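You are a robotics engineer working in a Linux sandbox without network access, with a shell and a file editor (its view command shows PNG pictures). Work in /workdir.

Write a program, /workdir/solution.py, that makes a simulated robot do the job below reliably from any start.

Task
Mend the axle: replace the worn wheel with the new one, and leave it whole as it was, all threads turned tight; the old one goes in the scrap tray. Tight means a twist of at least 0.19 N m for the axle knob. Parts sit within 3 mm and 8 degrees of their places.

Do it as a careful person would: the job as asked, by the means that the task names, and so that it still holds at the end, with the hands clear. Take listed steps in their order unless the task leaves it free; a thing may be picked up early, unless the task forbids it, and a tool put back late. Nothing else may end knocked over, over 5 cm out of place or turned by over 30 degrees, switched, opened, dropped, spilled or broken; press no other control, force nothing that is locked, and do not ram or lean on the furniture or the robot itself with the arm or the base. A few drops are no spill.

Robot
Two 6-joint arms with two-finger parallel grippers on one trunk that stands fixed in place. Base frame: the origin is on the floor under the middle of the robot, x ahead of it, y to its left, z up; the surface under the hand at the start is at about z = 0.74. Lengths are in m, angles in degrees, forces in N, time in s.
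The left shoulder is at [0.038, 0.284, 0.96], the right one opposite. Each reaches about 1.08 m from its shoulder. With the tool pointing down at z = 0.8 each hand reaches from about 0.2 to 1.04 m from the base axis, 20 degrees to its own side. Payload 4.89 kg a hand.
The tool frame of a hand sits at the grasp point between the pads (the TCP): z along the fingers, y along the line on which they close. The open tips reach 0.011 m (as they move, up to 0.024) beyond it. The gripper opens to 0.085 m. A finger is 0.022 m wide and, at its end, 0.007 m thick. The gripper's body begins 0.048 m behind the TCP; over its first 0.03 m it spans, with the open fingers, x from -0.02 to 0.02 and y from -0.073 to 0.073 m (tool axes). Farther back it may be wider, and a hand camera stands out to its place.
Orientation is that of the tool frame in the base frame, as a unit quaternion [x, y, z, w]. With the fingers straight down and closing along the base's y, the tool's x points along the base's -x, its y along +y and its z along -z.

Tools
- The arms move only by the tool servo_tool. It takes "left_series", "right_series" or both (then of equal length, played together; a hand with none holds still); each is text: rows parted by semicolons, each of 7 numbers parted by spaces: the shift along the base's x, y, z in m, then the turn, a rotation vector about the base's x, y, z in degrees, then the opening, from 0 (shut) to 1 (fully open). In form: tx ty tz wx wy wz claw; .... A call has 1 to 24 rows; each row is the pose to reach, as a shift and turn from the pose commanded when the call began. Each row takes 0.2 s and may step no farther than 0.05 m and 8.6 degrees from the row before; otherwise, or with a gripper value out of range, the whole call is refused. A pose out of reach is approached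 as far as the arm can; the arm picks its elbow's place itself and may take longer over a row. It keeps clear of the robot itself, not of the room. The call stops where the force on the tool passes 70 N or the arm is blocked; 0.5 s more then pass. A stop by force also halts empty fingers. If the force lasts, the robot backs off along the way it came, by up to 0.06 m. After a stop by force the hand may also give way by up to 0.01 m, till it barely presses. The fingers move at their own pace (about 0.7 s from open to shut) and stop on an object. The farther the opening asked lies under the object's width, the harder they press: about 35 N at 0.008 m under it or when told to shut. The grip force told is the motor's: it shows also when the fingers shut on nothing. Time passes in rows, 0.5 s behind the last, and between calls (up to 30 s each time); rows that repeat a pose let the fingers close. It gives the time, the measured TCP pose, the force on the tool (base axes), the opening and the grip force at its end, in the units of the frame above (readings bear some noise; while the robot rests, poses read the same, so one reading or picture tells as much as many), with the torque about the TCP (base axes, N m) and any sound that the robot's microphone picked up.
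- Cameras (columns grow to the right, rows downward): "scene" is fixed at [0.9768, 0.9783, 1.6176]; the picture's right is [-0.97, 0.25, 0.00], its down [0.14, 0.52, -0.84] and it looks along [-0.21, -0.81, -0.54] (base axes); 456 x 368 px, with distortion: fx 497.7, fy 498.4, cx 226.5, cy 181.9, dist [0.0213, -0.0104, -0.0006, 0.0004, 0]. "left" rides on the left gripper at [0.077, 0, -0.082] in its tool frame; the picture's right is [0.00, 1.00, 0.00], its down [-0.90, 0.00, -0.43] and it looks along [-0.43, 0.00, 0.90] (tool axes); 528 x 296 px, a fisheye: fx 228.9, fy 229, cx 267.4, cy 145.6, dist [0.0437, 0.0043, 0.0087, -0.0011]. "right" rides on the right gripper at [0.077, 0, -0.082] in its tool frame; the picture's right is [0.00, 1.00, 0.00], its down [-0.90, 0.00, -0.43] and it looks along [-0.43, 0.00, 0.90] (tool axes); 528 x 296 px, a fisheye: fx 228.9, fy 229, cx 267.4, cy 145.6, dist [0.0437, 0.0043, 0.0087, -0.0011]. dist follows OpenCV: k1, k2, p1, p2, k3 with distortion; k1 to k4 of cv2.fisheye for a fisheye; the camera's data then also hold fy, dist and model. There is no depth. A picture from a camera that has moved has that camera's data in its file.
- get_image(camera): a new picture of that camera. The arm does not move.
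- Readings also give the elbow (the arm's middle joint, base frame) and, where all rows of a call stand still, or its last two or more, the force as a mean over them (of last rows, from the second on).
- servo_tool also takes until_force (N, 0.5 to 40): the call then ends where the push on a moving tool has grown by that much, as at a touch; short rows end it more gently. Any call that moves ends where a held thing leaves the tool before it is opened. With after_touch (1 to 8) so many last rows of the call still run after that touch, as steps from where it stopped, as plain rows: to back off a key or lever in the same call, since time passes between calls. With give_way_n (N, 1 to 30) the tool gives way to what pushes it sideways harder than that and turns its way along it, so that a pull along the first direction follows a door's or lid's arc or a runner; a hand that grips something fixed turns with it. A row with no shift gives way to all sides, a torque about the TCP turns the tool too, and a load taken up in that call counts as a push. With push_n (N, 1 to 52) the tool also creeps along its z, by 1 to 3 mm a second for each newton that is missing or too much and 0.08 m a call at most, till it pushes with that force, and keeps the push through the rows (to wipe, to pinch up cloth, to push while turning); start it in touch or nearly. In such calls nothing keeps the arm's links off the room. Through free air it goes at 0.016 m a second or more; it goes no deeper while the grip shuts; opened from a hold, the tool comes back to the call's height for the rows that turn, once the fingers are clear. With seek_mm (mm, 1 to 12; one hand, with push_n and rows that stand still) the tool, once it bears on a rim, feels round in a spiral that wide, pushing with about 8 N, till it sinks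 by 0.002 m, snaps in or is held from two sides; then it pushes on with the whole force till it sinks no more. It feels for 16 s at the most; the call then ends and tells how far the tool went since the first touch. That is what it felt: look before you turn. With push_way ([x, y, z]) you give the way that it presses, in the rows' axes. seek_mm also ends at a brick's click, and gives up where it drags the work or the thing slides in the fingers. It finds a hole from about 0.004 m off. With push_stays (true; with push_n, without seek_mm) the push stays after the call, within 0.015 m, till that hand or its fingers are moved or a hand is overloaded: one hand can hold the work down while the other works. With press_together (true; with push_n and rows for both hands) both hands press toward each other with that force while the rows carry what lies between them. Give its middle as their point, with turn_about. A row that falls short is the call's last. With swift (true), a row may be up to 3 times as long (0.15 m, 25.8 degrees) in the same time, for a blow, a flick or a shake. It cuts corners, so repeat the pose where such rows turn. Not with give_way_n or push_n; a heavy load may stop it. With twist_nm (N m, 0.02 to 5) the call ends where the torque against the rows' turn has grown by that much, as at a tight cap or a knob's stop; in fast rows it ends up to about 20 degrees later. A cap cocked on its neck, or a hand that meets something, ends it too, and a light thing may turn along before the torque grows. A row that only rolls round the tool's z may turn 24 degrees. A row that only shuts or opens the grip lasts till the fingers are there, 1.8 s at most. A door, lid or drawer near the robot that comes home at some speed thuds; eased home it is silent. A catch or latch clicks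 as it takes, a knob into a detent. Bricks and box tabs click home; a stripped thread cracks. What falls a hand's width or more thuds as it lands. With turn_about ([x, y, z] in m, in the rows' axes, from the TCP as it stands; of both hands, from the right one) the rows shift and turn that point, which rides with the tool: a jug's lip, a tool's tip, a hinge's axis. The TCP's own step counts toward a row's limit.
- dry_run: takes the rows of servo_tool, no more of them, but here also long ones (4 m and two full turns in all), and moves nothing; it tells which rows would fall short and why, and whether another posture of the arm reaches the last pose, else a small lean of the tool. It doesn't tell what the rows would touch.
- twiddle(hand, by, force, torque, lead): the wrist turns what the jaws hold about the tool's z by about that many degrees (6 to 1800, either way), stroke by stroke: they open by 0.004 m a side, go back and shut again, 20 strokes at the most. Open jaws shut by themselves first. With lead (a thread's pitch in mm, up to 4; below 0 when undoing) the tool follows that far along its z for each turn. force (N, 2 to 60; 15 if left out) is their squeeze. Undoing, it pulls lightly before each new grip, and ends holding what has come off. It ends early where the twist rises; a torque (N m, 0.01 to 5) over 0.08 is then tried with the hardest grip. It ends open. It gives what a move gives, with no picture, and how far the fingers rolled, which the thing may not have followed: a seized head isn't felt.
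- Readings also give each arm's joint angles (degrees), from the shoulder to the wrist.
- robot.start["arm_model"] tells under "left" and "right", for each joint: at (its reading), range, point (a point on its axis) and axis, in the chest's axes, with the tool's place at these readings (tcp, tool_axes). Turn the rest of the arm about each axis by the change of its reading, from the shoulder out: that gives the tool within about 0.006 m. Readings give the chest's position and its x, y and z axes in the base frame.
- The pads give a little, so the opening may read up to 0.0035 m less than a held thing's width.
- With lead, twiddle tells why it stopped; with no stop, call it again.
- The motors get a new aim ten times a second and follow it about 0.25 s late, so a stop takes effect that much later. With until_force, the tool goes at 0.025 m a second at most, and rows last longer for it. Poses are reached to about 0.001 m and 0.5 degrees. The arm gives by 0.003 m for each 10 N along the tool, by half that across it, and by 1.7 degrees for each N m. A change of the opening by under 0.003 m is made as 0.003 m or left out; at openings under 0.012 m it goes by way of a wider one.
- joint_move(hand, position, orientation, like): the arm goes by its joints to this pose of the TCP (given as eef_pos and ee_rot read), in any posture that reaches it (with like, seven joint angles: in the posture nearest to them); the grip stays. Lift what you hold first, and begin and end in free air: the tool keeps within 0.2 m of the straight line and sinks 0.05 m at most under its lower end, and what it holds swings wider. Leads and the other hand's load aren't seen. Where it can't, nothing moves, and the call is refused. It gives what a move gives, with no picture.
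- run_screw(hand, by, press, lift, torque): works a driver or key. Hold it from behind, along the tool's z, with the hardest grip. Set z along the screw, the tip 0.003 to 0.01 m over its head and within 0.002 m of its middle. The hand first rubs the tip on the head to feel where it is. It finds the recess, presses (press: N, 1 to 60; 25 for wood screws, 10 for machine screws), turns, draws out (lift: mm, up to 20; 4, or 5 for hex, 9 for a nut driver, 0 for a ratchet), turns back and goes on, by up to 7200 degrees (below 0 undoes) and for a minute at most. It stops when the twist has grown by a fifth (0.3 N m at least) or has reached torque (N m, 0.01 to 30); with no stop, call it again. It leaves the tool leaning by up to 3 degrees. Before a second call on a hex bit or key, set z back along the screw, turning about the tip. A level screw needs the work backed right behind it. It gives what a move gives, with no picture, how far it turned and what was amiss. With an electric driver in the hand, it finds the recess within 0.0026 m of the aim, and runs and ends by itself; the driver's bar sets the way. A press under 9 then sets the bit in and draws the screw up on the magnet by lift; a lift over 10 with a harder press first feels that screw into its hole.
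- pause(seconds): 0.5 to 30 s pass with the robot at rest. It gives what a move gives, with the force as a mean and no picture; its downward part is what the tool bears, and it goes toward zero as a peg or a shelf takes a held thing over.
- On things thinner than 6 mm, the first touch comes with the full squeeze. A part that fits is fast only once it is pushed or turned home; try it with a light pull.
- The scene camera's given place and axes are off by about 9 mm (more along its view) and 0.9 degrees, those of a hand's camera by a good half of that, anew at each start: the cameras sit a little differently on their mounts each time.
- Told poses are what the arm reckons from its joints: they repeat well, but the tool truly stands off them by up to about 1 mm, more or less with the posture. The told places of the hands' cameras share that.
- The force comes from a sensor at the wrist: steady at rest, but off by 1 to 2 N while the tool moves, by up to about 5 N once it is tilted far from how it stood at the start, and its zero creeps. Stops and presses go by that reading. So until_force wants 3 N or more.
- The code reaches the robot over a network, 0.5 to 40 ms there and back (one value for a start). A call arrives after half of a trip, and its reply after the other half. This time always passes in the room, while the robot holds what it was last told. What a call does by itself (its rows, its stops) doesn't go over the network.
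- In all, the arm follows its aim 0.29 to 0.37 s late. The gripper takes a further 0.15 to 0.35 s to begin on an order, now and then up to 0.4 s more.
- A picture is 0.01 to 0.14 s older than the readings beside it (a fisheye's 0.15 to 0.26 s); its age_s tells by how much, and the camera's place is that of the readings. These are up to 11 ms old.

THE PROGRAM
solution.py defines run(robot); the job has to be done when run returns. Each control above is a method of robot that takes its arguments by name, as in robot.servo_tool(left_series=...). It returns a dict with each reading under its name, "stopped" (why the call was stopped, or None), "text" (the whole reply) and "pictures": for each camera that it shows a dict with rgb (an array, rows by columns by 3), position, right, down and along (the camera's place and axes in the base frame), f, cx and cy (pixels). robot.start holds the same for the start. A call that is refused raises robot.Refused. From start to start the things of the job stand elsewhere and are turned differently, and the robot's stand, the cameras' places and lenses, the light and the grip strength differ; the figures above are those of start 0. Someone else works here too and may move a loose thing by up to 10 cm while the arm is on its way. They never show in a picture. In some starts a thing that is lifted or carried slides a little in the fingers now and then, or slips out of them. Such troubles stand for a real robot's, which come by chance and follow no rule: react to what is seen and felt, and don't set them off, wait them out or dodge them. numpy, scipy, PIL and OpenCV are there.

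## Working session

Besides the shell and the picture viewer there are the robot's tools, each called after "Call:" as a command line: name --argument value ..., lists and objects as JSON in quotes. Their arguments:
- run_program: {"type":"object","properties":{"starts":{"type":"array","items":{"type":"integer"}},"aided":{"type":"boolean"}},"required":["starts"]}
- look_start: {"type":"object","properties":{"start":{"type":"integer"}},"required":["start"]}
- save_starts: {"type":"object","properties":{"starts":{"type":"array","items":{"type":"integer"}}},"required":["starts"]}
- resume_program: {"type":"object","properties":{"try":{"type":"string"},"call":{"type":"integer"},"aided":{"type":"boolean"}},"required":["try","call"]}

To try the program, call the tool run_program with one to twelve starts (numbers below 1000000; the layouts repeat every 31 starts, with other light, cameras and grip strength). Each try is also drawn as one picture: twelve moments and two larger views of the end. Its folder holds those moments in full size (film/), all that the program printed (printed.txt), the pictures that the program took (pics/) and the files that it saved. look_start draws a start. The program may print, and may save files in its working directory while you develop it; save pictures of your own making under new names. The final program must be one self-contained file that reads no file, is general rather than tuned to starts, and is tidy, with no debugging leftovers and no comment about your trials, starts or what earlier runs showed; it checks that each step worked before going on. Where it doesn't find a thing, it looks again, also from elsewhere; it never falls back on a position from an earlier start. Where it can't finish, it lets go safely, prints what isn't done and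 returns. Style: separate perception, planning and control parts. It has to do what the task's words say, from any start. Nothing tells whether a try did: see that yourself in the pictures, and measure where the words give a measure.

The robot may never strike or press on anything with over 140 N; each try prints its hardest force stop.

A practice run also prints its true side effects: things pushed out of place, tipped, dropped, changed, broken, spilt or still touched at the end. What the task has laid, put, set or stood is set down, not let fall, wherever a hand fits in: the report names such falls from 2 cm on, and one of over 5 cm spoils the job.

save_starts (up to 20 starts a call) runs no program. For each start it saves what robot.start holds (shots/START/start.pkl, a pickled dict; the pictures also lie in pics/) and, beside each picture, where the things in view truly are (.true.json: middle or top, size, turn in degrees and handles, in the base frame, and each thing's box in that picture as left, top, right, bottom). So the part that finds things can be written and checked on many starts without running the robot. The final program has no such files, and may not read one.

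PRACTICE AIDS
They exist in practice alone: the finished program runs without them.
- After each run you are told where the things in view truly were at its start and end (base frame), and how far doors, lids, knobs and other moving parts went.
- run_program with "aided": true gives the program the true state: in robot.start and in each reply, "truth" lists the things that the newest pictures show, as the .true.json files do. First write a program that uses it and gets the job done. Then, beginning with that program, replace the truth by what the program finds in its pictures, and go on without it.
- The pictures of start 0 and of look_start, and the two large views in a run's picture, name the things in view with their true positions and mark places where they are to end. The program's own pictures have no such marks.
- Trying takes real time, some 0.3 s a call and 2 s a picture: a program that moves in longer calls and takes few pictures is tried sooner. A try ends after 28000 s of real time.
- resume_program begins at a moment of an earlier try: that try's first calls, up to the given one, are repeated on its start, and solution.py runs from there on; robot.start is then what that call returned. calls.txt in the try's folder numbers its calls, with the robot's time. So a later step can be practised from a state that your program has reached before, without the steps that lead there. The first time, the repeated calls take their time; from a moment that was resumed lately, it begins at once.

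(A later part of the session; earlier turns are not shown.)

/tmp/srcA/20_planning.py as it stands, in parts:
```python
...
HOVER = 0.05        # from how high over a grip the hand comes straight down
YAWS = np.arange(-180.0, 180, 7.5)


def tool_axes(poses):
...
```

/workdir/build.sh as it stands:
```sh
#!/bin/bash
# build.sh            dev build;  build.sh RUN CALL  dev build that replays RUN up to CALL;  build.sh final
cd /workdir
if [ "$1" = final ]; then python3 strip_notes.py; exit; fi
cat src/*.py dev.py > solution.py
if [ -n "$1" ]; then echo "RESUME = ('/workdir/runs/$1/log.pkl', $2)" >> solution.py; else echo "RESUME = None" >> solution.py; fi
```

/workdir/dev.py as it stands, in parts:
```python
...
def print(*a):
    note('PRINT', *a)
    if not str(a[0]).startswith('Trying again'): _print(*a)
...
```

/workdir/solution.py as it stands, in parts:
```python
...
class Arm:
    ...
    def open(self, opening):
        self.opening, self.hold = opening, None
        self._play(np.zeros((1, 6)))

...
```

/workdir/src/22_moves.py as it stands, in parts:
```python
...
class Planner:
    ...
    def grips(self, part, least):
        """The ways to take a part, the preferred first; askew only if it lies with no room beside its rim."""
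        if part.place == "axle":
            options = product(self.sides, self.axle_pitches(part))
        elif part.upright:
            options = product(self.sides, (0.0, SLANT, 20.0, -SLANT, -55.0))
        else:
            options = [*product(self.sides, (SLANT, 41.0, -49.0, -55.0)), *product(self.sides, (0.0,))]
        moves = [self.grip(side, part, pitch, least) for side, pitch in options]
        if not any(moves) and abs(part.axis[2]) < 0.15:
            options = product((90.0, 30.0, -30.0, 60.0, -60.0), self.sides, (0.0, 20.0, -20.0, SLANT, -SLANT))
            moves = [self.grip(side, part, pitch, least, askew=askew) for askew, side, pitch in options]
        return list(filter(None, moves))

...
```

```bash
cd /workdir; python3 - <<'E'
f='src/22_moves.py'; s=open(f).read()
s=s.replace("product((90.0, 30.0, -30.0, 60.0, -60.0), self.sides","product(ASKEW, self.sides"); open(f,'w').write(s)
f='src/20_planning.py'; s=open(f).read()
s=s.replace("YAWS = np.arange(-180.0, 180, 7.5)\n","YAWS = np.arange(-180.0, 180, 7.5)\nASKEW = (90, 15, -15, 75, -75, 30, -30, 60, -60, 45, -45)   # for a lying part, the squarest grips first\n"); open(f,'w').write(s)
E
./build.sh 032_start130 246; cat sab.py >> solution.py; tail -2 runs/030_start132/solution.py >> solution.py; sed -n '244,248p' runs/032_start130/calls.txt | cut -c1-120
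(ALL=1 SLIP=0.012 timeout 500 python3 mock.py 128 144 > m0.txt 2>&1 & ALL=1 SLIP=0.012 timeout 500 python3 mock.py 144 160 > m1.txt 2>&1; wait); cut -c1-420 m0.txt m1.txt
```

```text
244 493.9 s servo_tool
245 495.0 s pause
246 495.0 s get_image
247 498.0 s servo_tool
248 499.9 s servo_tool
128 ok 410 11s moved slip
129 ok 314 8s
130 ok 425 9s slip slip askew30 slip slip askew90
131 ok 323 7s moved
132 ok 309 7s
133 ok 342 8s slip askew30
134 ok 339 9s slip slip
135 ok 342 9s slip moved
136 ok 371 9s slip slip askew90 slip
137 ok 278 6s slip moved
138 ok 253 5s
139 ok 345 9s slip moved
140 ok 322 8s moved
141 ok 434 13s slip slip askew30 slip askew90 moved moved moved
142 ok 333 8s slip axle [ 0.85 -0.2 ] leaf [ 0.612 -0.289 70.214] [ 0.165 -0.194] tray [ 0.923  0.096 74.572] wheel [ 0.937 -0.07 ] worn 0.072 {'leaflet': (0.0012, 266)} short 0
143 ok 353 9s slip moved moved
144 ok 315 7s slip
145 ok 335 8s slip
146 ok 330 7s slip moved
147 ok 194 3s
148 ok 406 10s slip slip askew90 axle [ 0.8 -0.1] leaf [  0.5    -0.245 100.501] [ 0.088 -0.321] tray [  0.912   0.225 -50.486] wheel [0.797 0.066] worn 0.072 {} short 0 Trying again: there is no room to grip the wheel
149 ok 380 8s moved slip slip
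150 ok 196 4s
151 ok 206 4s moved
152 ok 358 10s moved slip askew90
153 ok 319 8s moved
154 ok 370 9s slip slip askew60
155 ok 364 9s moved moved slip moved
156 ok 336 8s slip moved
157 ok 389 10s slip slip askew15 slip slip slip
158 ok 265 5s moved
159 ok 314 8s slip
```

Call:
resume_program --try "032_start130" --call 246 --aided true

```text
start 130: the program ran to its end; ended at 870 s after 179 calls; force stops 0; side effects: none; picture: runs/033_start130/film.png
truly, at the start (base frame, m): wheel middle [0.8, 0.1, 0.789], turned -90.0 degrees; wheel middle [0.895, 0.045, 0.749], turned -59.0 degrees; long spacer middle [0.8, 0.1, 0.844], turned -90.0 degrees; wheel middle [0.8, 0.1, 0.867], turned -90.0 degrees; wheel middle [0.8, 0.1, 0.899], turned -90.0 degrees; axle knob middle [0.8, 0.1, 0.918], turned -90.0 degrees; worn wheel middle [0.8, 0.1, 0.821], turned -90.0 degrees; scrap tray top [0.726, -0.111, 0.744], turned -91.0 degrees; scrap tray middle [0.726, -0.111, 0.755], turned -91.0 degrees
truly, at the end (base frame, m): wheel middle [0.8, 0.099, 0.789], turned -89.0 degrees; wheel middle [0.801, 0.1, 0.821], turned 31.0 degrees; long spacer middle [0.8, 0.099, 0.844], turned -128.0 degrees; wheel middle [0.8, 0.1, 0.867], turned -91.0 degrees; short spacer middle [0.8, 0.1, 0.883], turned -83.0 degrees; wheel middle [0.801, 0.1, 0.899], turned -91.0 degrees; axle knob middle [0.8, 0.1, 0.918], turned -11.0 degrees; worn wheel middle [0.741, -0.112, 0.753], turned -111.0 degrees; scrap tray top [0.726, -0.111, 0.744], turned -91.0 degrees
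The axle is mended and the worn wheel is in the scrap tray.
real 545 s, sim 870 s, calls 425
```

```bash
cd /workdir; cp final_v3.py solution.py; awk '$1>=246' runs/033_start130/notes.txt | cut -c1-170 | head -30
```

```text
 246   495 identify long spacer [0.7487 -0.0264 0.7507] [-0.7682 0.6402 0] 0.8399 0.8368
 246   495 move long spacer left [0.7487 -0.0264 0.7652 -99.81 0] 0 table [0.5756 0.1005 0.74]
 251   530 confirm long spacer [0.7482 -0.0267 0.7507] [-0.5131 -0.2819 0] 0.8669
 258   542 slide long spacer 1.5
 260   547 put long spacer table [0.1701 -0.1909 -0.1998]
 262   551 move long spacer left [0.5643 0.0919 0.7649 -142.5 -55] 35 axle None
 265   557 confirm long spacer [0.5779 0.1008 0.7507] [2.336 0.3159 0] 0.8348
 273   571 slide long spacer 0
 277   578 thread [-0.4884 -0.2631 75.67] False
 278   598 seek [-0.6884 -1.063 -1.633] stopped in row 3 (left hand): it sank and bears again, or is held from two sides; the commanded pose is now the measured one
 279   599 thread [-0.7884 -1.063 -1.733] False
 279   599 put long spacer axle [-0.7884 -1.063 -1.733]
 283   607 seated? long spacer [0.2469 -0.2511 0] 0.6487
 283   607 move wheel left [0.7946 0.2755 0.7654 0 35] 35 axle None
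 287   612 confirm wheel [0.8009 0.2762 0.749] [0.3042 0.7119 0] 0.8313
 295   623 slide wheel 0
 299   630 thread [0.415 -0.6061 49.6] False
 300   639 seek [-0.485 -0.7061 -0.4021] stopped in row 3 (left hand): it sank and bears again, or is held from two sides; the commanded pose is now the measured one
 301   641 thread [-0.385 -0.7061 -0.4021] False
 301   641 put wheel axle [-0.385 -0.7061 -0.4021]
 305   648 seated? wheel [0.4933 -0.1465 0] 0.7874
 305   648 move short spacer left [0.6506 0.0255 0.7662 -22.5 0] 0 axle None
 309   652 confirm short spacer [0.6503 0.0267 0.747] [-0.2524 1.151 0] 0.9053
 317   663 slide short spacer 0.5
 321   670 thread [-0.1566 -0.5472 31.5] False
 322   679 seek [-1.357 -0.9472 -0.1997] stopped in row 3 (left hand): it sank and bears again, or is held from two sides; the commanded pose is now the measured one
 323   680 thread [-1.357 -0.9472 -0.1997] False
 323   680 put short spacer axle [-1.357 -0.9472 -0.1997]
 327   686 seated? short spacer [-1.115 -0.253 0] 0.7915
 327   686 move wheel left [0.7006 0.2255 0.7628 -7.5 0] 0 axle None
```

```bash
cd /workdir; ./build.sh final; cp solution.py final_v4.py; wc -l solution.py; python3 -c "
import importlib.util as u; s=u.spec_from_file_location('s','solution.py'); m=u.module_from_spec(s); import sys; sys.modules['s']=m; s.loader.exec_module(m); print('loads')"; grep -nE "note\(|truth|open\(['\"]|pickle|SAB|RESUME" solution.py | head; grep -n "#" solution.py | grep -v "====" | cut -c1-150; free -m | head -2
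```

```text
undefined: set()
1938 lines
1937 solution.py
loads
20:# World model
59:# The whole axle from the bottom up, with the height of each part's underside over the table.
72:# The leaflet stands like a tent: its half width, and its front foot, ridge and back foot.
226:# Perception
229:# Hue, its tolerance and the least saturation, once the table's grey is taken as white.
233:MAPS_KEPT = 48      # colour maps of all views together
516:    # On its side, a spacer's end is dull and its bore shows only from that end; its flank glints instead.
620:SURE = 0.45         # a ring score from which on a part counts as seen
621:SLIDE = 0.014       # how far a part may slide in the jaws and still be held
752:# What may be amiss before a camera is calibrated: the place of a point whose height is
753:# known, the mount's shift and the mount's turn; and how well one view places that point.
786:# Planning
788:# A pose is (x, y, z, yaw, pitch) of the TCP. The jaws always close along a level line. At
789:# pitch 0 the fingers point down; at a positive pitch they lean toward the yaw's heading,
790:# with the camera on their underside.
795:SLANT = 35.0        # the pitch at which the axle passes the palm
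796:TIP_GAP = 0.002     # between the fingertips and whatever the gripped part stands on
797:JAW_PLAY = 0.020    # how much wider than a part the jaws open to take it
799:AMPLE = 0.022       # a clearance beyond which more is no better
800:HOVER = 0.05        # from how high over a grip the hand comes straight down
802:ASKEW = (90, 15, -15, 75, -75, 30, -30, 60, -60, 45, -45)   # for a lying part, the squarest grips first
1072:        self.sides = list(self.linkages)    # the arm that works at the axle comes first
1073:        self.spots = np.empty((0, 3))       # of the table, where a part may be set down
1074:        self.blocked = []                   # poses of grips on the way to which the hand met something
1246:# Control
1249:SQUEEZE = 0.012     # how far under a part's width the jaws are told to close
1350:TIGHT = 0.32        # the twist that the knob is turned to, in N m
1351:# Where a point lies in tool axes to be looked at from near by or from well above.
1364:    # ---- getting about
1410:    # ---- looking
1511:                if other.shape.colour == "grey":    # the part may have knocked a light spacer off and taken its place
1515:    # ---- handling
1535:        # Jaws that close askew may turn the part square, to its rim or to its faces.
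1644:    # ---- the knob
1727:# The task
1741:        self.close_views = []   # those that the cameras were calibrated on
1743:        self.failures = 0   # of the present step
1932:        except Exception as reason:     # whatever ends the job, the hands still have to let go safely
               total        used        free      shared  buff/cache   available
Mem:            3984         404        3444          13         370        3580
```

Call:
run_program --starts '[244,310,314,317,324,326,328,329,331,332,333,338]'

```text
start 244: the program ran to its end; ended at 706 s after 352 calls; force stops 0; side effects: none; picture: runs/034_start244/film.png
truly, at the start (base frame, m): wheel middle [0.7, 0.1, 0.789], turned -90.0 degrees; wheel middle [0.643, -0.026, 0.749], turned -138.0 degrees; long spacer middle [0.7, 0.1, 0.844], turned -90.0 degrees; wheel middle [0.7, 0.1, 0.867], turned -90.0 degrees; wheel middle [0.7, 0.1, 0.899], turned -90.0 degrees; axle knob middle [0.7, 0.1, 0.918], turned -90.0 degrees; worn wheel middle [0.7, 0.1, 0.821], turned -90.0 degrees; scrap tray top [0.638, -0.213, 0.744], turned -106.0 degrees; scrap tray middle [0.638, -0.213, 0.755], turned -106.0 degrees
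truly, at the end (base frame, m): wheel middle [0.7, 0.1, 0.789], turned -90.0 degrees; wheel middle [0.699, 0.1, 0.821], turned 177.0 degrees; long spacer middle [0.7, 0.1, 0.844], turned -82.0 degrees; wheel middle [0.7, 0.1, 0.867], turned -91.0 degrees; short spacer middle [0.7, 0.101, 0.883], turned -81.0 degrees; wheel middle [0.7, 0.101, 0.899], turned -91.0 degrees; axle knob middle [0.7, 0.1, 0.918], turned -2.0 degrees; worn wheel middle [0.651, -0.217, 0.753], turned -90.0 degrees; scrap tray top [0.638, -0.213, 0.744], turned -106.0 degrees
The axle is mended and the worn wheel is in the scrap tray.

start 310: the program ran to its end; ended at 745 s after 360 calls; force stops 0; side effects: none; picture: runs/034_start310/film.png
truly, at the start (base frame, m): wheel middle [0.75, -0.15, 0.789], turned 90.0 degrees; wheel middle [0.705, -0.029, 0.749], turned -11.0 degrees; long spacer middle [0.75, -0.15, 0.844], turned 90.0 degrees; wheel middle [0.75, -0.15, 0.867], turned 90.0 degrees; wheel middle [0.75, -0.15, 0.899], turned 90.0 degrees; axle knob middle [0.75, -0.15, 0.918], turned 90.0 degrees; worn wheel middle [0.75, -0.15, 0.821], turned 90.0 degrees; scrap tray top [0.786, 0.145, 0.744], turned 28.0 degrees; axle leaflet middle [0.5, -0.033, 0.873], turned 106.0 degrees
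truly, at the end (base frame, m): wheel middle [0.75, -0.15, 0.789], turned 90.0 degrees; short spacer middle [0.75, -0.15, 0.805], turned 90.0 degrees; wheel middle [0.75, -0.15, 0.821], turned 11.0 degrees; long spacer middle [0.749, -0.15, 0.844], turned 93.0 degrees; wheel middle [0.75, -0.15, 0.867], turned 89.0 degrees; wheel middle [0.75, -0.15, 0.899], turned 90.0 degrees; axle knob middle [0.75, -0.15, 0.918], turned 176.0 degrees; worn wheel middle [0.792, 0.134, 0.753], turned 83.0 degrees; scrap tray top [0.786, 0.145, 0.744], turned 28.0 degrees
The axle is mended and the worn wheel is in the scrap tray.

start 314: the program ran to its end; ended at 725 s after 372 calls; force stops 0; side effects: none; picture: runs/034_start314/film.png
truly, at the start (base frame, m): wheel middle [0.85, 0.15, 0.789], turned -90.0 degrees; wheel middle [0.701, 0.07, 0.749], turned -110.0 degrees; long spacer middle [0.85, 0.15, 0.844], turned -90.0 degrees; wheel middle [0.85, 0.15, 0.867], turned -90.0 degrees; wheel middle [0.85, 0.15, 0.899], turned -90.0 degrees; axle knob middle [0.85, 0.15, 0.918], turned -90.0 degrees; worn wheel middle [0.85, 0.15, 0.821], turned -90.0 degrees; scrap tray top [0.912, -0.144, 0.744], turned -62.0 degrees
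truly, at the end (base frame, m): wheel middle [0.85, 0.15, 0.789], turned -90.0 degrees; wheel middle [0.851, 0.15, 0.821], turned -103.0 degrees; long spacer middle [0.85, 0.15, 0.844], turned -90.0 degrees; wheel middle [0.85, 0.149, 0.867], turned -89.0 degrees; short spacer middle [0.85, 0.149, 0.883], turned -66.0 degrees; wheel middle [0.85, 0.149, 0.899], turned -90.0 degrees; axle knob middle [0.85, 0.15, 0.918], turned -8.0 degrees; worn wheel middle [0.923, -0.138, 0.753], turned -90.0 degrees; scrap tray top [0.912, -0.144, 0.744], turned -62.0 degrees
Trying again: the jaws read 9 mm where a part of 21 mm should be
The axle is mended and the worn wheel is in the scrap tray.

start 317: the program ran to its end; ended at 744 s after 379 calls; force stops 0; side effects: none; picture: runs/034_start317/film.png
truly, at the start (base frame, m): wheel middle [0.6, 0.1, 0.789], turned -90.0 degrees; short spacer middle [0.6, 0.1, 0.805], turned -90.0 degrees; wheel middle [0.378, -0.012, 0.749], turned 168.0 degrees; long spacer middle [0.6, 0.1, 0.844], turned -90.0 degrees; wheel middle [0.6, 0.1, 0.867], turned -90.0 degrees; short spacer middle [0.6, 0.1, 0.883], turned -90.0 degrees; wheel middle [0.6, 0.1, 0.899], turned -90.0 degrees; axle knob middle [0.6, 0.1, 0.918], turned -90.0 degrees; worn wheel middle [0.6, 0.1, 0.821], turned -90.0 degrees; scrap tray top [0.606, -0.103, 0.744], turned -174.0 degrees; scrap tray middle [0.606, -0.103, 0.755], turned -174.0 degrees
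truly, at the end (base frame, m): wheel middle [0.6, 0.1, 0.789], turned -90.0 degrees; short spacer middle [0.6, 0.1, 0.805], turned -90.0 degrees; wheel middle [0.6, 0.099, 0.821], turned -170.0 degrees; long spacer middle [0.6, 0.1, 0.844], turned 53.0 degrees; wheel middle [0.6, 0.099, 0.867], turned -92.0 degrees; short spacer middle [0.6, 0.099, 0.883], turned -82.0 degrees; wheel middle [0.6, 0.099, 0.899], turned -92.0 degrees; axle knob middle [0.6, 0.1, 0.918], turned -10.0 degrees; worn wheel middle [0.608, -0.118, 0.753], turned -121.0 degrees; scrap tray top [0.606, -0.103, 0.744], turned -174.0 degrees
Trying again: the long spacer is not where it was
The axle is mended and the worn wheel is in the scrap tray.

start 324: the program ran to its end; ended at 705 s after 357 calls; force stops 0; side effects: none; picture: runs/034_start324/film.png
truly, at the start (base frame, m): wheel middle [0.7, 0.1, 0.789], turned -90.0 degrees; wheel middle [0.549, -0.022, 0.749], turned -8.0 degrees; long spacer middle [0.7, 0.1, 0.844], turned -90.0 degrees; wheel middle [0.7, 0.1, 0.867], turned -90.0 degrees; wheel middle [0.7, 0.1, 0.899], turned -90.0 degrees; axle knob middle [0.7, 0.1, 0.918], turned -90.0 degrees; worn wheel middle [0.7, 0.1, 0.821], turned -90.0 degrees; scrap tray top [0.788, -0.073, 0.744], turned -100.0 degrees
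truly, at the end (base frame, m): wheel middle [0.7, 0.1, 0.789], turned -90.0 degrees; wheel middle [0.7, 0.1, 0.821], turned 8.0 degrees; long spacer middle [0.7, 0.1, 0.844], turned -80.0 degrees; wheel middle [0.7, 0.1, 0.867], turned -127.0 degrees; short spacer middle [0.699, 0.1, 0.883], turned -82.0 degrees; wheel middle [0.7, 0.1, 0.899], turned -91.0 degrees; axle knob middle [0.7, 0.1, 0.918], turned -14.0 degrees; worn wheel middle [0.779, -0.071, 0.753], turned -91.0 degrees; scrap tray top [0.788, -0.073, 0.744], turned -100.0 degrees
The axle is mended and the worn wheel is in the scrap tray.

start 326: the program ran to its end; ended at 753 s after 376 calls; force stops 0; side effects: none; picture: runs/034_start326/film.png
truly, at the start (base frame, m): wheel middle [0.85, -0.15, 0.789], turned 90.0 degrees; wheel middle [0.883, 0.05, 0.749], turned 82.0 degrees; long spacer middle [0.85, -0.15, 0.844], turned 90.0 degrees; wheel middle [0.85, -0.15, 0.867], turned 90.0 degrees; wheel middle [0.85, -0.15, 0.899], turned 90.0 degrees; axle knob middle [0.85, -0.15, 0.918], turned 90.0 degrees; worn wheel middle [0.85, -0.15, 0.821], turned 90.0 degrees; scrap tray top [0.734, 0.155, 0.744], turned 79.0 degrees; axle leaflet middle [0.563, -0.191, 0.873], turned 94.0 degrees
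truly, at the end (base frame, m): wheel middle [0.85, -0.15, 0.789], turned 90.0 degrees; wheel middle [0.85, -0.15, 0.821], turned 120.0 degrees; long spacer middle [0.851, -0.15, 0.844], turned 100.0 degrees; wheel middle [0.85, -0.15, 0.867], turned 90.0 degrees; short spacer middle [0.85, -0.15, 0.883], turned 96.0 degrees; wheel middle [0.85, -0.15, 0.899], turned 89.0 degrees; axle knob middle [0.85, -0.15, 0.918], turned 176.0 degrees; worn wheel middle [0.721, 0.156, 0.753], turned -112.0 degrees; scrap tray top [0.734, 0.155, 0.744], turned 79.0 degrees
Trying again: the short spacer is not where it was
The axle is mended and the worn wheel is in the scrap tray.

start 328: the program ran to its end; ended at 781 s after 382 calls; force stops 0; side effects: none; picture: runs/034_start328/film.png
truly, at the start (base frame, m): wheel middle [0.85, -0.1, 0.789], turned 90.0 degrees; wheel middle [0.718, -0.017, 0.749], turned 114.0 degrees; long spacer middle [0.85, -0.1, 0.844], turned 90.0 degrees; wheel middle [0.85, -0.1, 0.867], turned 90.0 degrees; wheel middle [0.85, -0.1, 0.899], turned 90.0 degrees; axle knob middle [0.85, -0.1, 0.918], turned 90.0 degrees; worn wheel middle [0.85, -0.1, 0.821], turned 90.0 degrees; scrap tray top [0.825, 0.225, 0.744], turned 126.0 degrees; axle leaflet middle [0.521, -0.186, 0.873], turned 87.0 degrees
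truly, at the end (base frame, m): wheel middle [0.85, -0.1, 0.789], turned 90.0 degrees; wheel middle [0.85, -0.1, 0.821], turned -141.0 degrees; long spacer middle [0.85, -0.099, 0.844], turned 82.0 degrees; wheel middle [0.85, -0.099, 0.867], turned 90.0 degrees; wheel middle [0.851, -0.1, 0.899], turned 90.0 degrees; axle knob middle [0.85, -0.1, 0.918], turned 174.0 degrees; worn wheel middle [0.836, 0.231, 0.753], turned 150.0 degrees; scrap tray top [0.825, 0.225, 0.744], turned 126.0 degrees
Trying again: the jaws read 10 mm where a part of 21 mm should be
The axle is mended and the worn wheel is in the scrap tray.

start 329: the program ran to its end; ended at 751 s after 367 calls; force stops 0; side effects: none; picture: runs/034_start329/film.png
truly, at the start (base frame, m): wheel middle [0.8, -0.1, 0.789], turned 90.0 degrees; wheel middle [0.903, 0.104, 0.749], turned -171.0 degrees; long spacer middle [0.8, -0.1, 0.844], turned 90.0 degrees; wheel middle [0.8, -0.1, 0.867], turned 90.0 degrees; wheel middle [0.8, -0.1, 0.899], turned 90.0 degrees; axle knob middle [0.8, -0.1, 0.918], turned 90.0 degrees; worn wheel middle [0.8, -0.1, 0.821], turned 90.0 degrees; scrap tray top [0.707, 0.166, 0.744], turned 81.0 degrees; axle leaflet middle [0.481, -0.085, 0.873], turned 87.0 degrees; scrap tray middle [0.707, 0.166, 0.755], turned 81.0 degrees
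truly, at the end (base frame, m): wheel middle [0.8, -0.1, 0.789], turned 90.0 degrees; wheel middle [0.8, -0.1, 0.821], turned -156.0 degrees; long spacer middle [0.8, -0.1, 0.844], turned 83.0 degrees; wheel middle [0.8, -0.1, 0.867], turned 91.0 degrees; wheel middle [0.8, -0.1, 0.899], turned 92.0 degrees; axle knob middle [0.8, -0.1, 0.918], turned 164.0 degrees; worn wheel middle [0.695, 0.167, 0.753], turned -150.0 degrees; scrap tray top [0.707, 0.166, 0.744], turned 81.0 degrees
The axle is mended and the worn wheel is in the scrap tray.

start 331: the program ran to its end; ended at 717 s after 373 calls; force stops 0; side effects: none; picture: runs/034_start331/film.png
truly, at the start (base frame, m): wheel middle [0.85, 0.15, 0.789], turned -90.0 degrees; wheel middle [0.773, 0.015, 0.749], turned -170.0 degrees; long spacer middle [0.85, 0.15, 0.844], turned -90.0 degrees; wheel middle [0.85, 0.15, 0.867], turned -90.0 degrees; wheel middle [0.85, 0.15, 0.899], turned -90.0 degrees; axle knob middle [0.85, 0.15, 0.918], turned -90.0 degrees; worn wheel middle [0.85, 0.15, 0.821], turned -90.0 degrees; scrap tray top [0.958, -0.17, 0.744], turned -61.0 degrees
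truly, at the end (base frame, m): wheel middle [0.85, 0.15, 0.789], turned -90.0 degrees; wheel middle [0.85, 0.15, 0.821], turned -162.0 degrees; long spacer middle [0.85, 0.15, 0.844], turned -90.0 degrees; wheel middle [0.85, 0.15, 0.867], turned -88.0 degrees; short spacer middle [0.85, 0.15, 0.883], turned -90.0 degrees; wheel middle [0.85, 0.15, 0.899], turned -83.0 degrees; axle knob middle [0.85, 0.15, 0.918], turned -6.0 degrees; worn wheel middle [0.969, -0.164, 0.753], turned -90.0 degrees; scrap tray top [0.958, -0.17, 0.744], turned -61.0 degrees
Trying again: the wheel is not where it was
The axle is mended and the worn wheel is in the scrap tray.

start 332: the program ran to its end; ended at 750 s after 376 calls; force stops 0; side effects: none; picture: runs/034_start332/film.png
truly, at the start (base frame, m): wheel middle [0.85, -0.15, 0.789], turned 90.0 degrees; short spacer middle [0.85, -0.15, 0.805], turned 90.0 degrees; wheel middle [0.84, 0.054, 0.749], turned 111.0 degrees; long spacer middle [0.85, -0.15, 0.844], turned 90.0 degrees; wheel middle [0.85, -0.15, 0.867], turned 90.0 degrees; short spacer middle [0.85, -0.15, 0.883], turned 90.0 degrees; wheel middle [0.85, -0.15, 0.899], turned 90.0 degrees; axle knob middle [0.85, -0.15, 0.918], turned 90.0 degrees; worn wheel middle [0.85, -0.15, 0.821], turned 90.0 degrees; scrap tray top [0.681, 0.124, 0.744], turned 71.0 degrees; axle leaflet middle [0.576, -0.241, 0.873], turned 72.0 degrees
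truly, at the end (base frame, m): wheel middle [0.85, -0.15, 0.789], turned 90.0 degrees; short spacer middle [0.85, -0.15, 0.805], turned 90.0 degrees; wheel middle [0.851, -0.15, 0.821], turned 111.0 degrees; long spacer middle [0.851, -0.15, 0.844], turned 89.0 degrees; wheel middle [0.85, -0.15, 0.867], turned 89.0 degrees; short spacer middle [0.85, -0.15, 0.883], turned 89.0 degrees; wheel middle [0.851, -0.15, 0.899], turned 59.0 degrees; axle knob middle [0.85, -0.15, 0.918], turned 178.0 degrees; worn wheel middle [0.669, 0.129, 0.753], turned -180.0 degrees; scrap tray top [0.681, 0.124, 0.744], turned 71.0 degrees
Trying again: the wheel is not where it was
The axle is mended and the worn wheel is in the scrap tray.

start 333: the program ran to its end; ended at 786 s after 369 calls; force stops 0; side effects: none; picture: runs/034_start333/film.png
truly, at the start (base frame, m): wheel middle [0.85, -0.1, 0.789], turned 90.0 degrees; short spacer middle [0.85, -0.1, 0.805], turned 90.0 degrees; wheel middle [0.895, 0.158, 0.749], turned 34.0 degrees; long spacer middle [0.85, -0.1, 0.844], turned 90.0 degrees; wheel middle [0.85, -0.1, 0.867], turned 90.0 degrees; short spacer middle [0.85, -0.1, 0.883], turned 90.0 degrees; wheel middle [0.85, -0.1, 0.899], turned 90.0 degrees; axle knob middle [0.85, -0.1, 0.918], turned 90.0 degrees; worn wheel middle [0.85, -0.1, 0.821], turned 90.0 degrees; scrap tray top [0.712, 0.177, 0.744], turned 65.0 degrees; axle leaflet middle [0.641, -0.185, 0.873], turned 109.0 degrees
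truly, at the end (base frame, m): wheel middle [0.85, -0.1, 0.789], turned 90.0 degrees; short spacer middle [0.85, -0.1, 0.805], turned 89.0 degrees; wheel middle [0.85, -0.1, 0.821], turned -41.0 degrees; long spacer middle [0.851, -0.1, 0.844], turned 97.0 degrees; wheel middle [0.85, -0.1, 0.867], turned 89.0 degrees; short spacer middle [0.85, -0.1, 0.883], turned 90.0 degrees; wheel middle [0.85, -0.1, 0.899], turned 90.0 degrees; axle knob middle [0.85, -0.1, 0.918], turned 173.0 degrees; worn wheel middle [0.725, 0.172, 0.753], turned 112.0 degrees
The axle is mended and the worn wheel is in the scrap tray.

start 338: the program ran to its end; ended at 718 s after 370 calls; force stops 0; side effects: none; picture: runs/034_start338/film.png
truly, at the start (base frame, m): wheel middle [0.8, -0.2, 0.789], turned 90.0 degrees; wheel middle [0.918, -0.168, 0.749], turned -139.0 degrees; long spacer middle [0.8, -0.2, 0.844], turned 90.0 degrees; wheel middle [0.8, -0.2, 0.867], turned 90.0 degrees; wheel middle [0.8, -0.2, 0.899], turned 90.0 degrees; axle knob middle [0.8, -0.2, 0.918], turned 90.0 degrees; worn wheel middle [0.8, -0.2, 0.821], turned 90.0 degrees; scrap tray top [0.879, 0.088, 0.744], turned 94.0 degrees; axle leaflet middle [0.549, -0.241, 0.873], turned 81.0 degrees
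truly, at the end (base frame, m): wheel middle [0.8, -0.2, 0.789], turned 90.0 degrees; wheel middle [0.8, -0.2, 0.821], turned -171.0 degrees; long spacer middle [0.8, -0.2, 0.844], turned 89.0 degrees; wheel middle [0.799, -0.2, 0.867], turned 91.0 degrees; short spacer middle [0.801, -0.2, 0.883], turned 89.0 degrees; wheel middle [0.8, -0.201, 0.899], turned 85.0 degrees; axle knob middle [0.8, -0.2, 0.918], turned 178.0 degrees; worn wheel middle [0.892, 0.089, 0.753], turned 173.0 degrees; scrap tray top [0.879, 0.088, 0.744], turned 94.0 degrees
Trying again: the wheel did not come up: stopped in row 10 (right hand): the held thing left the tool; the commanded pose is now the measured one
The axle is mended and the worn wheel is in the scrap tray.
```

```bash
cd /workdir; ls runs/034_start314; ls runs/034_start314/pics | grep png | tr '\n' ' '; echo; ls runs/034_start328/pics | grep png | tr '\n' ' '; cat m.py; head -c 600 runs/034_start314/pics/$(ls runs/034_start314/pics | grep json | tail -1)
```

```text
calls.txt
film
film.png
pics
printed.txt
solution.py
000_left.png 000_right.png 000_scene.png 006_left.png 010_left.png 019_left.png 023_left.png 026_left.png 030_left.png 033_left.png 037_left.png 043_right.png 046_right.png 049_right.png 053_right.png 056_right.png 060_right.png 064_right.png 067_right.png 071_right.png 075_right.png 134_left.png 150_left.png 166_left.png 180_left.png 194_left.png 208_left.png 216_left.png 225_left.png 234_left.png 237_left.png 245_left.png 254_left.png 257_left.png 266_left.png 277_left.png 280_left.png 288_left.png 291_left.png 296_left.png 299_left.png 307_left.png 316_left.png 320_left.png 328_left.png 337_left.png 341_left.png 349_left.png 357_left.png 415_left.png 
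000_left.png 000_right.png 000_scene.png 006_right.png 010_right.png 019_right.png 023_right.png 026_right.png 030_right.png 033_right.png 037_right.png 043_left.png 046_left.png 049_left.png 053_left.png 056_left.png 060_left.png 064_left.png 067_left.png 071_left.png 130_right.png 146_right.png 162_right.png 178_right.png 193_right.png 209_left.png 219_right.png 227_right.png 236_right.png 240_right.png 249_right.png 259_right.png 262_right.png 270_right.png 282_right.png 286_right.png 294_right.png 298_right.png 302_right.png 306_right.png 315_right.png 325_right.png 329_right.png 338_right.png 346_right.png 350_right.png 359_right.png 367_right.png 426_right.png import sys,cv2,numpy as np
# m.py out scale cols files...
out=sys.argv[1];sc=float(sys.argv[2]);cols=int(sys.argv[3])
ims=[]
for f in sys.argv[4:]:
    im=cv2.imread(f); im=cv2.resize(im,None,fx=sc,fy=sc,interpolation=cv2.INTER_CUBIC)
    cv2.putText(im,f.split('/')[-1][:-4],(5,15),0,0.5,(0,255,255),1); ims.append(im)
h=max(i.shape[0] for i in ims);w=max(i.shape[1] for i in ims)
ims=[np.pad(i,((0,h-i.shape[0]),(0,w-i.shape[1]),(0,0))) for i in ims]
while len(ims)%cols: ims.append(ims[0]*0)
cv2.imwrite(out,np.vstack([np.hstack(ims[k:k+cols]) for k in range(0,len(ims),cols)]))
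{"position": [0.8647, 0.0781, 0.9475], "right": [0.9651, 0.2619, -0.0017], "down": [0.1494, -0.5453, 0.8249], "along": [0.2151, -0.7963, -0.5654], "f": 228.9, "cx": 267.4, "cy": 145.6, "fy": 229.0, "dist": [0.0437, 0.0043, 0.0087, -0.0011], "model": "fisheye", "age_s": 0.229}
```

View /workdir/runs/034_start314/film.png

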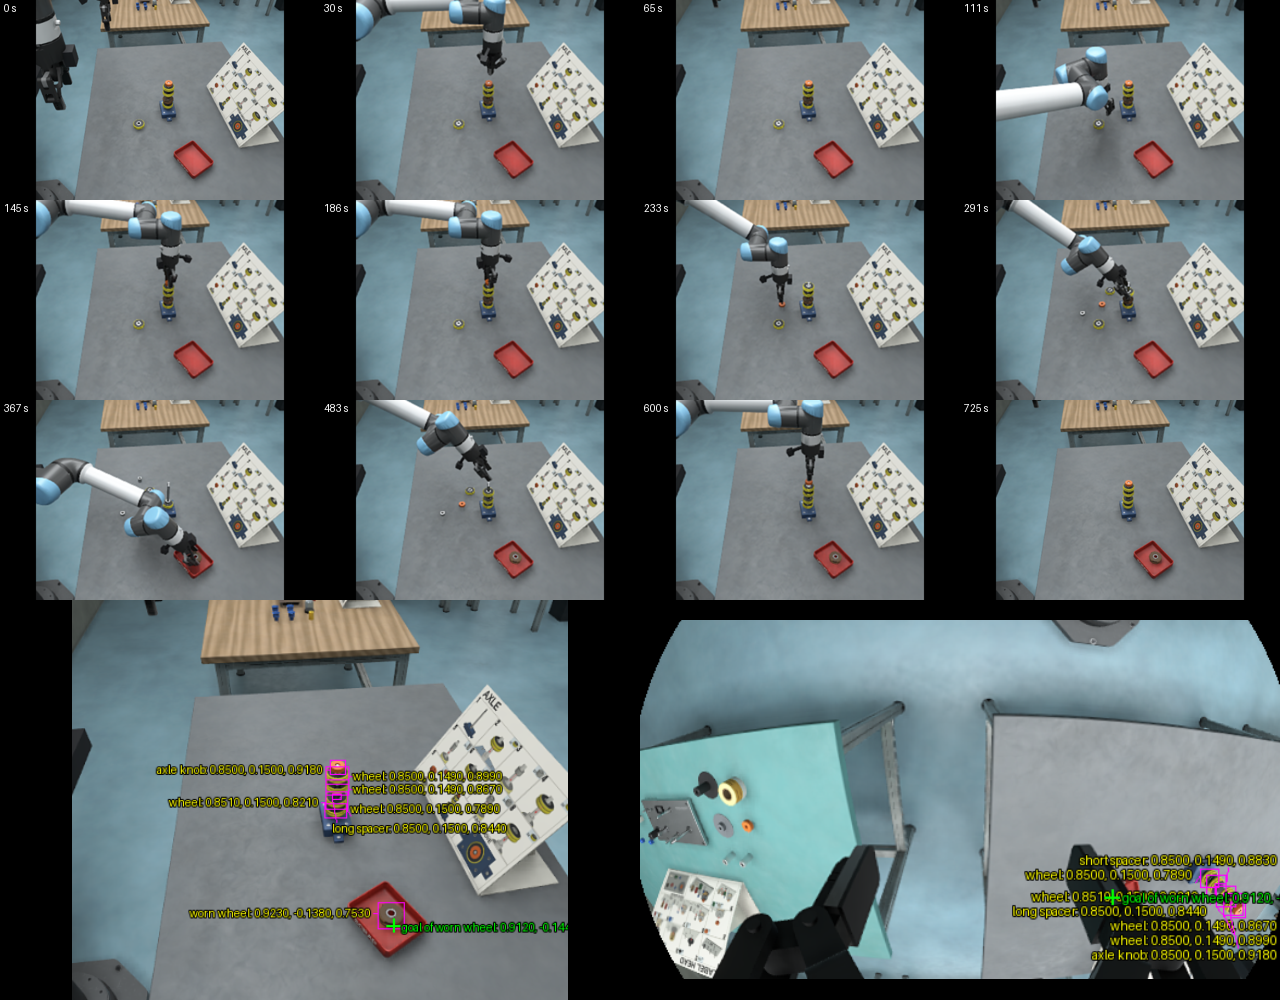

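```bash
cd /workdir; a=runs/034_start314/pics; b=runs/034_start328/pics; python3 m.py v/e.png 0.8 3 $a/166_left.png $a/280_left.png $a/288_left.png $b/162_right.png $b/286_right.png $b/294_right.png
```

```text
(no output)
```

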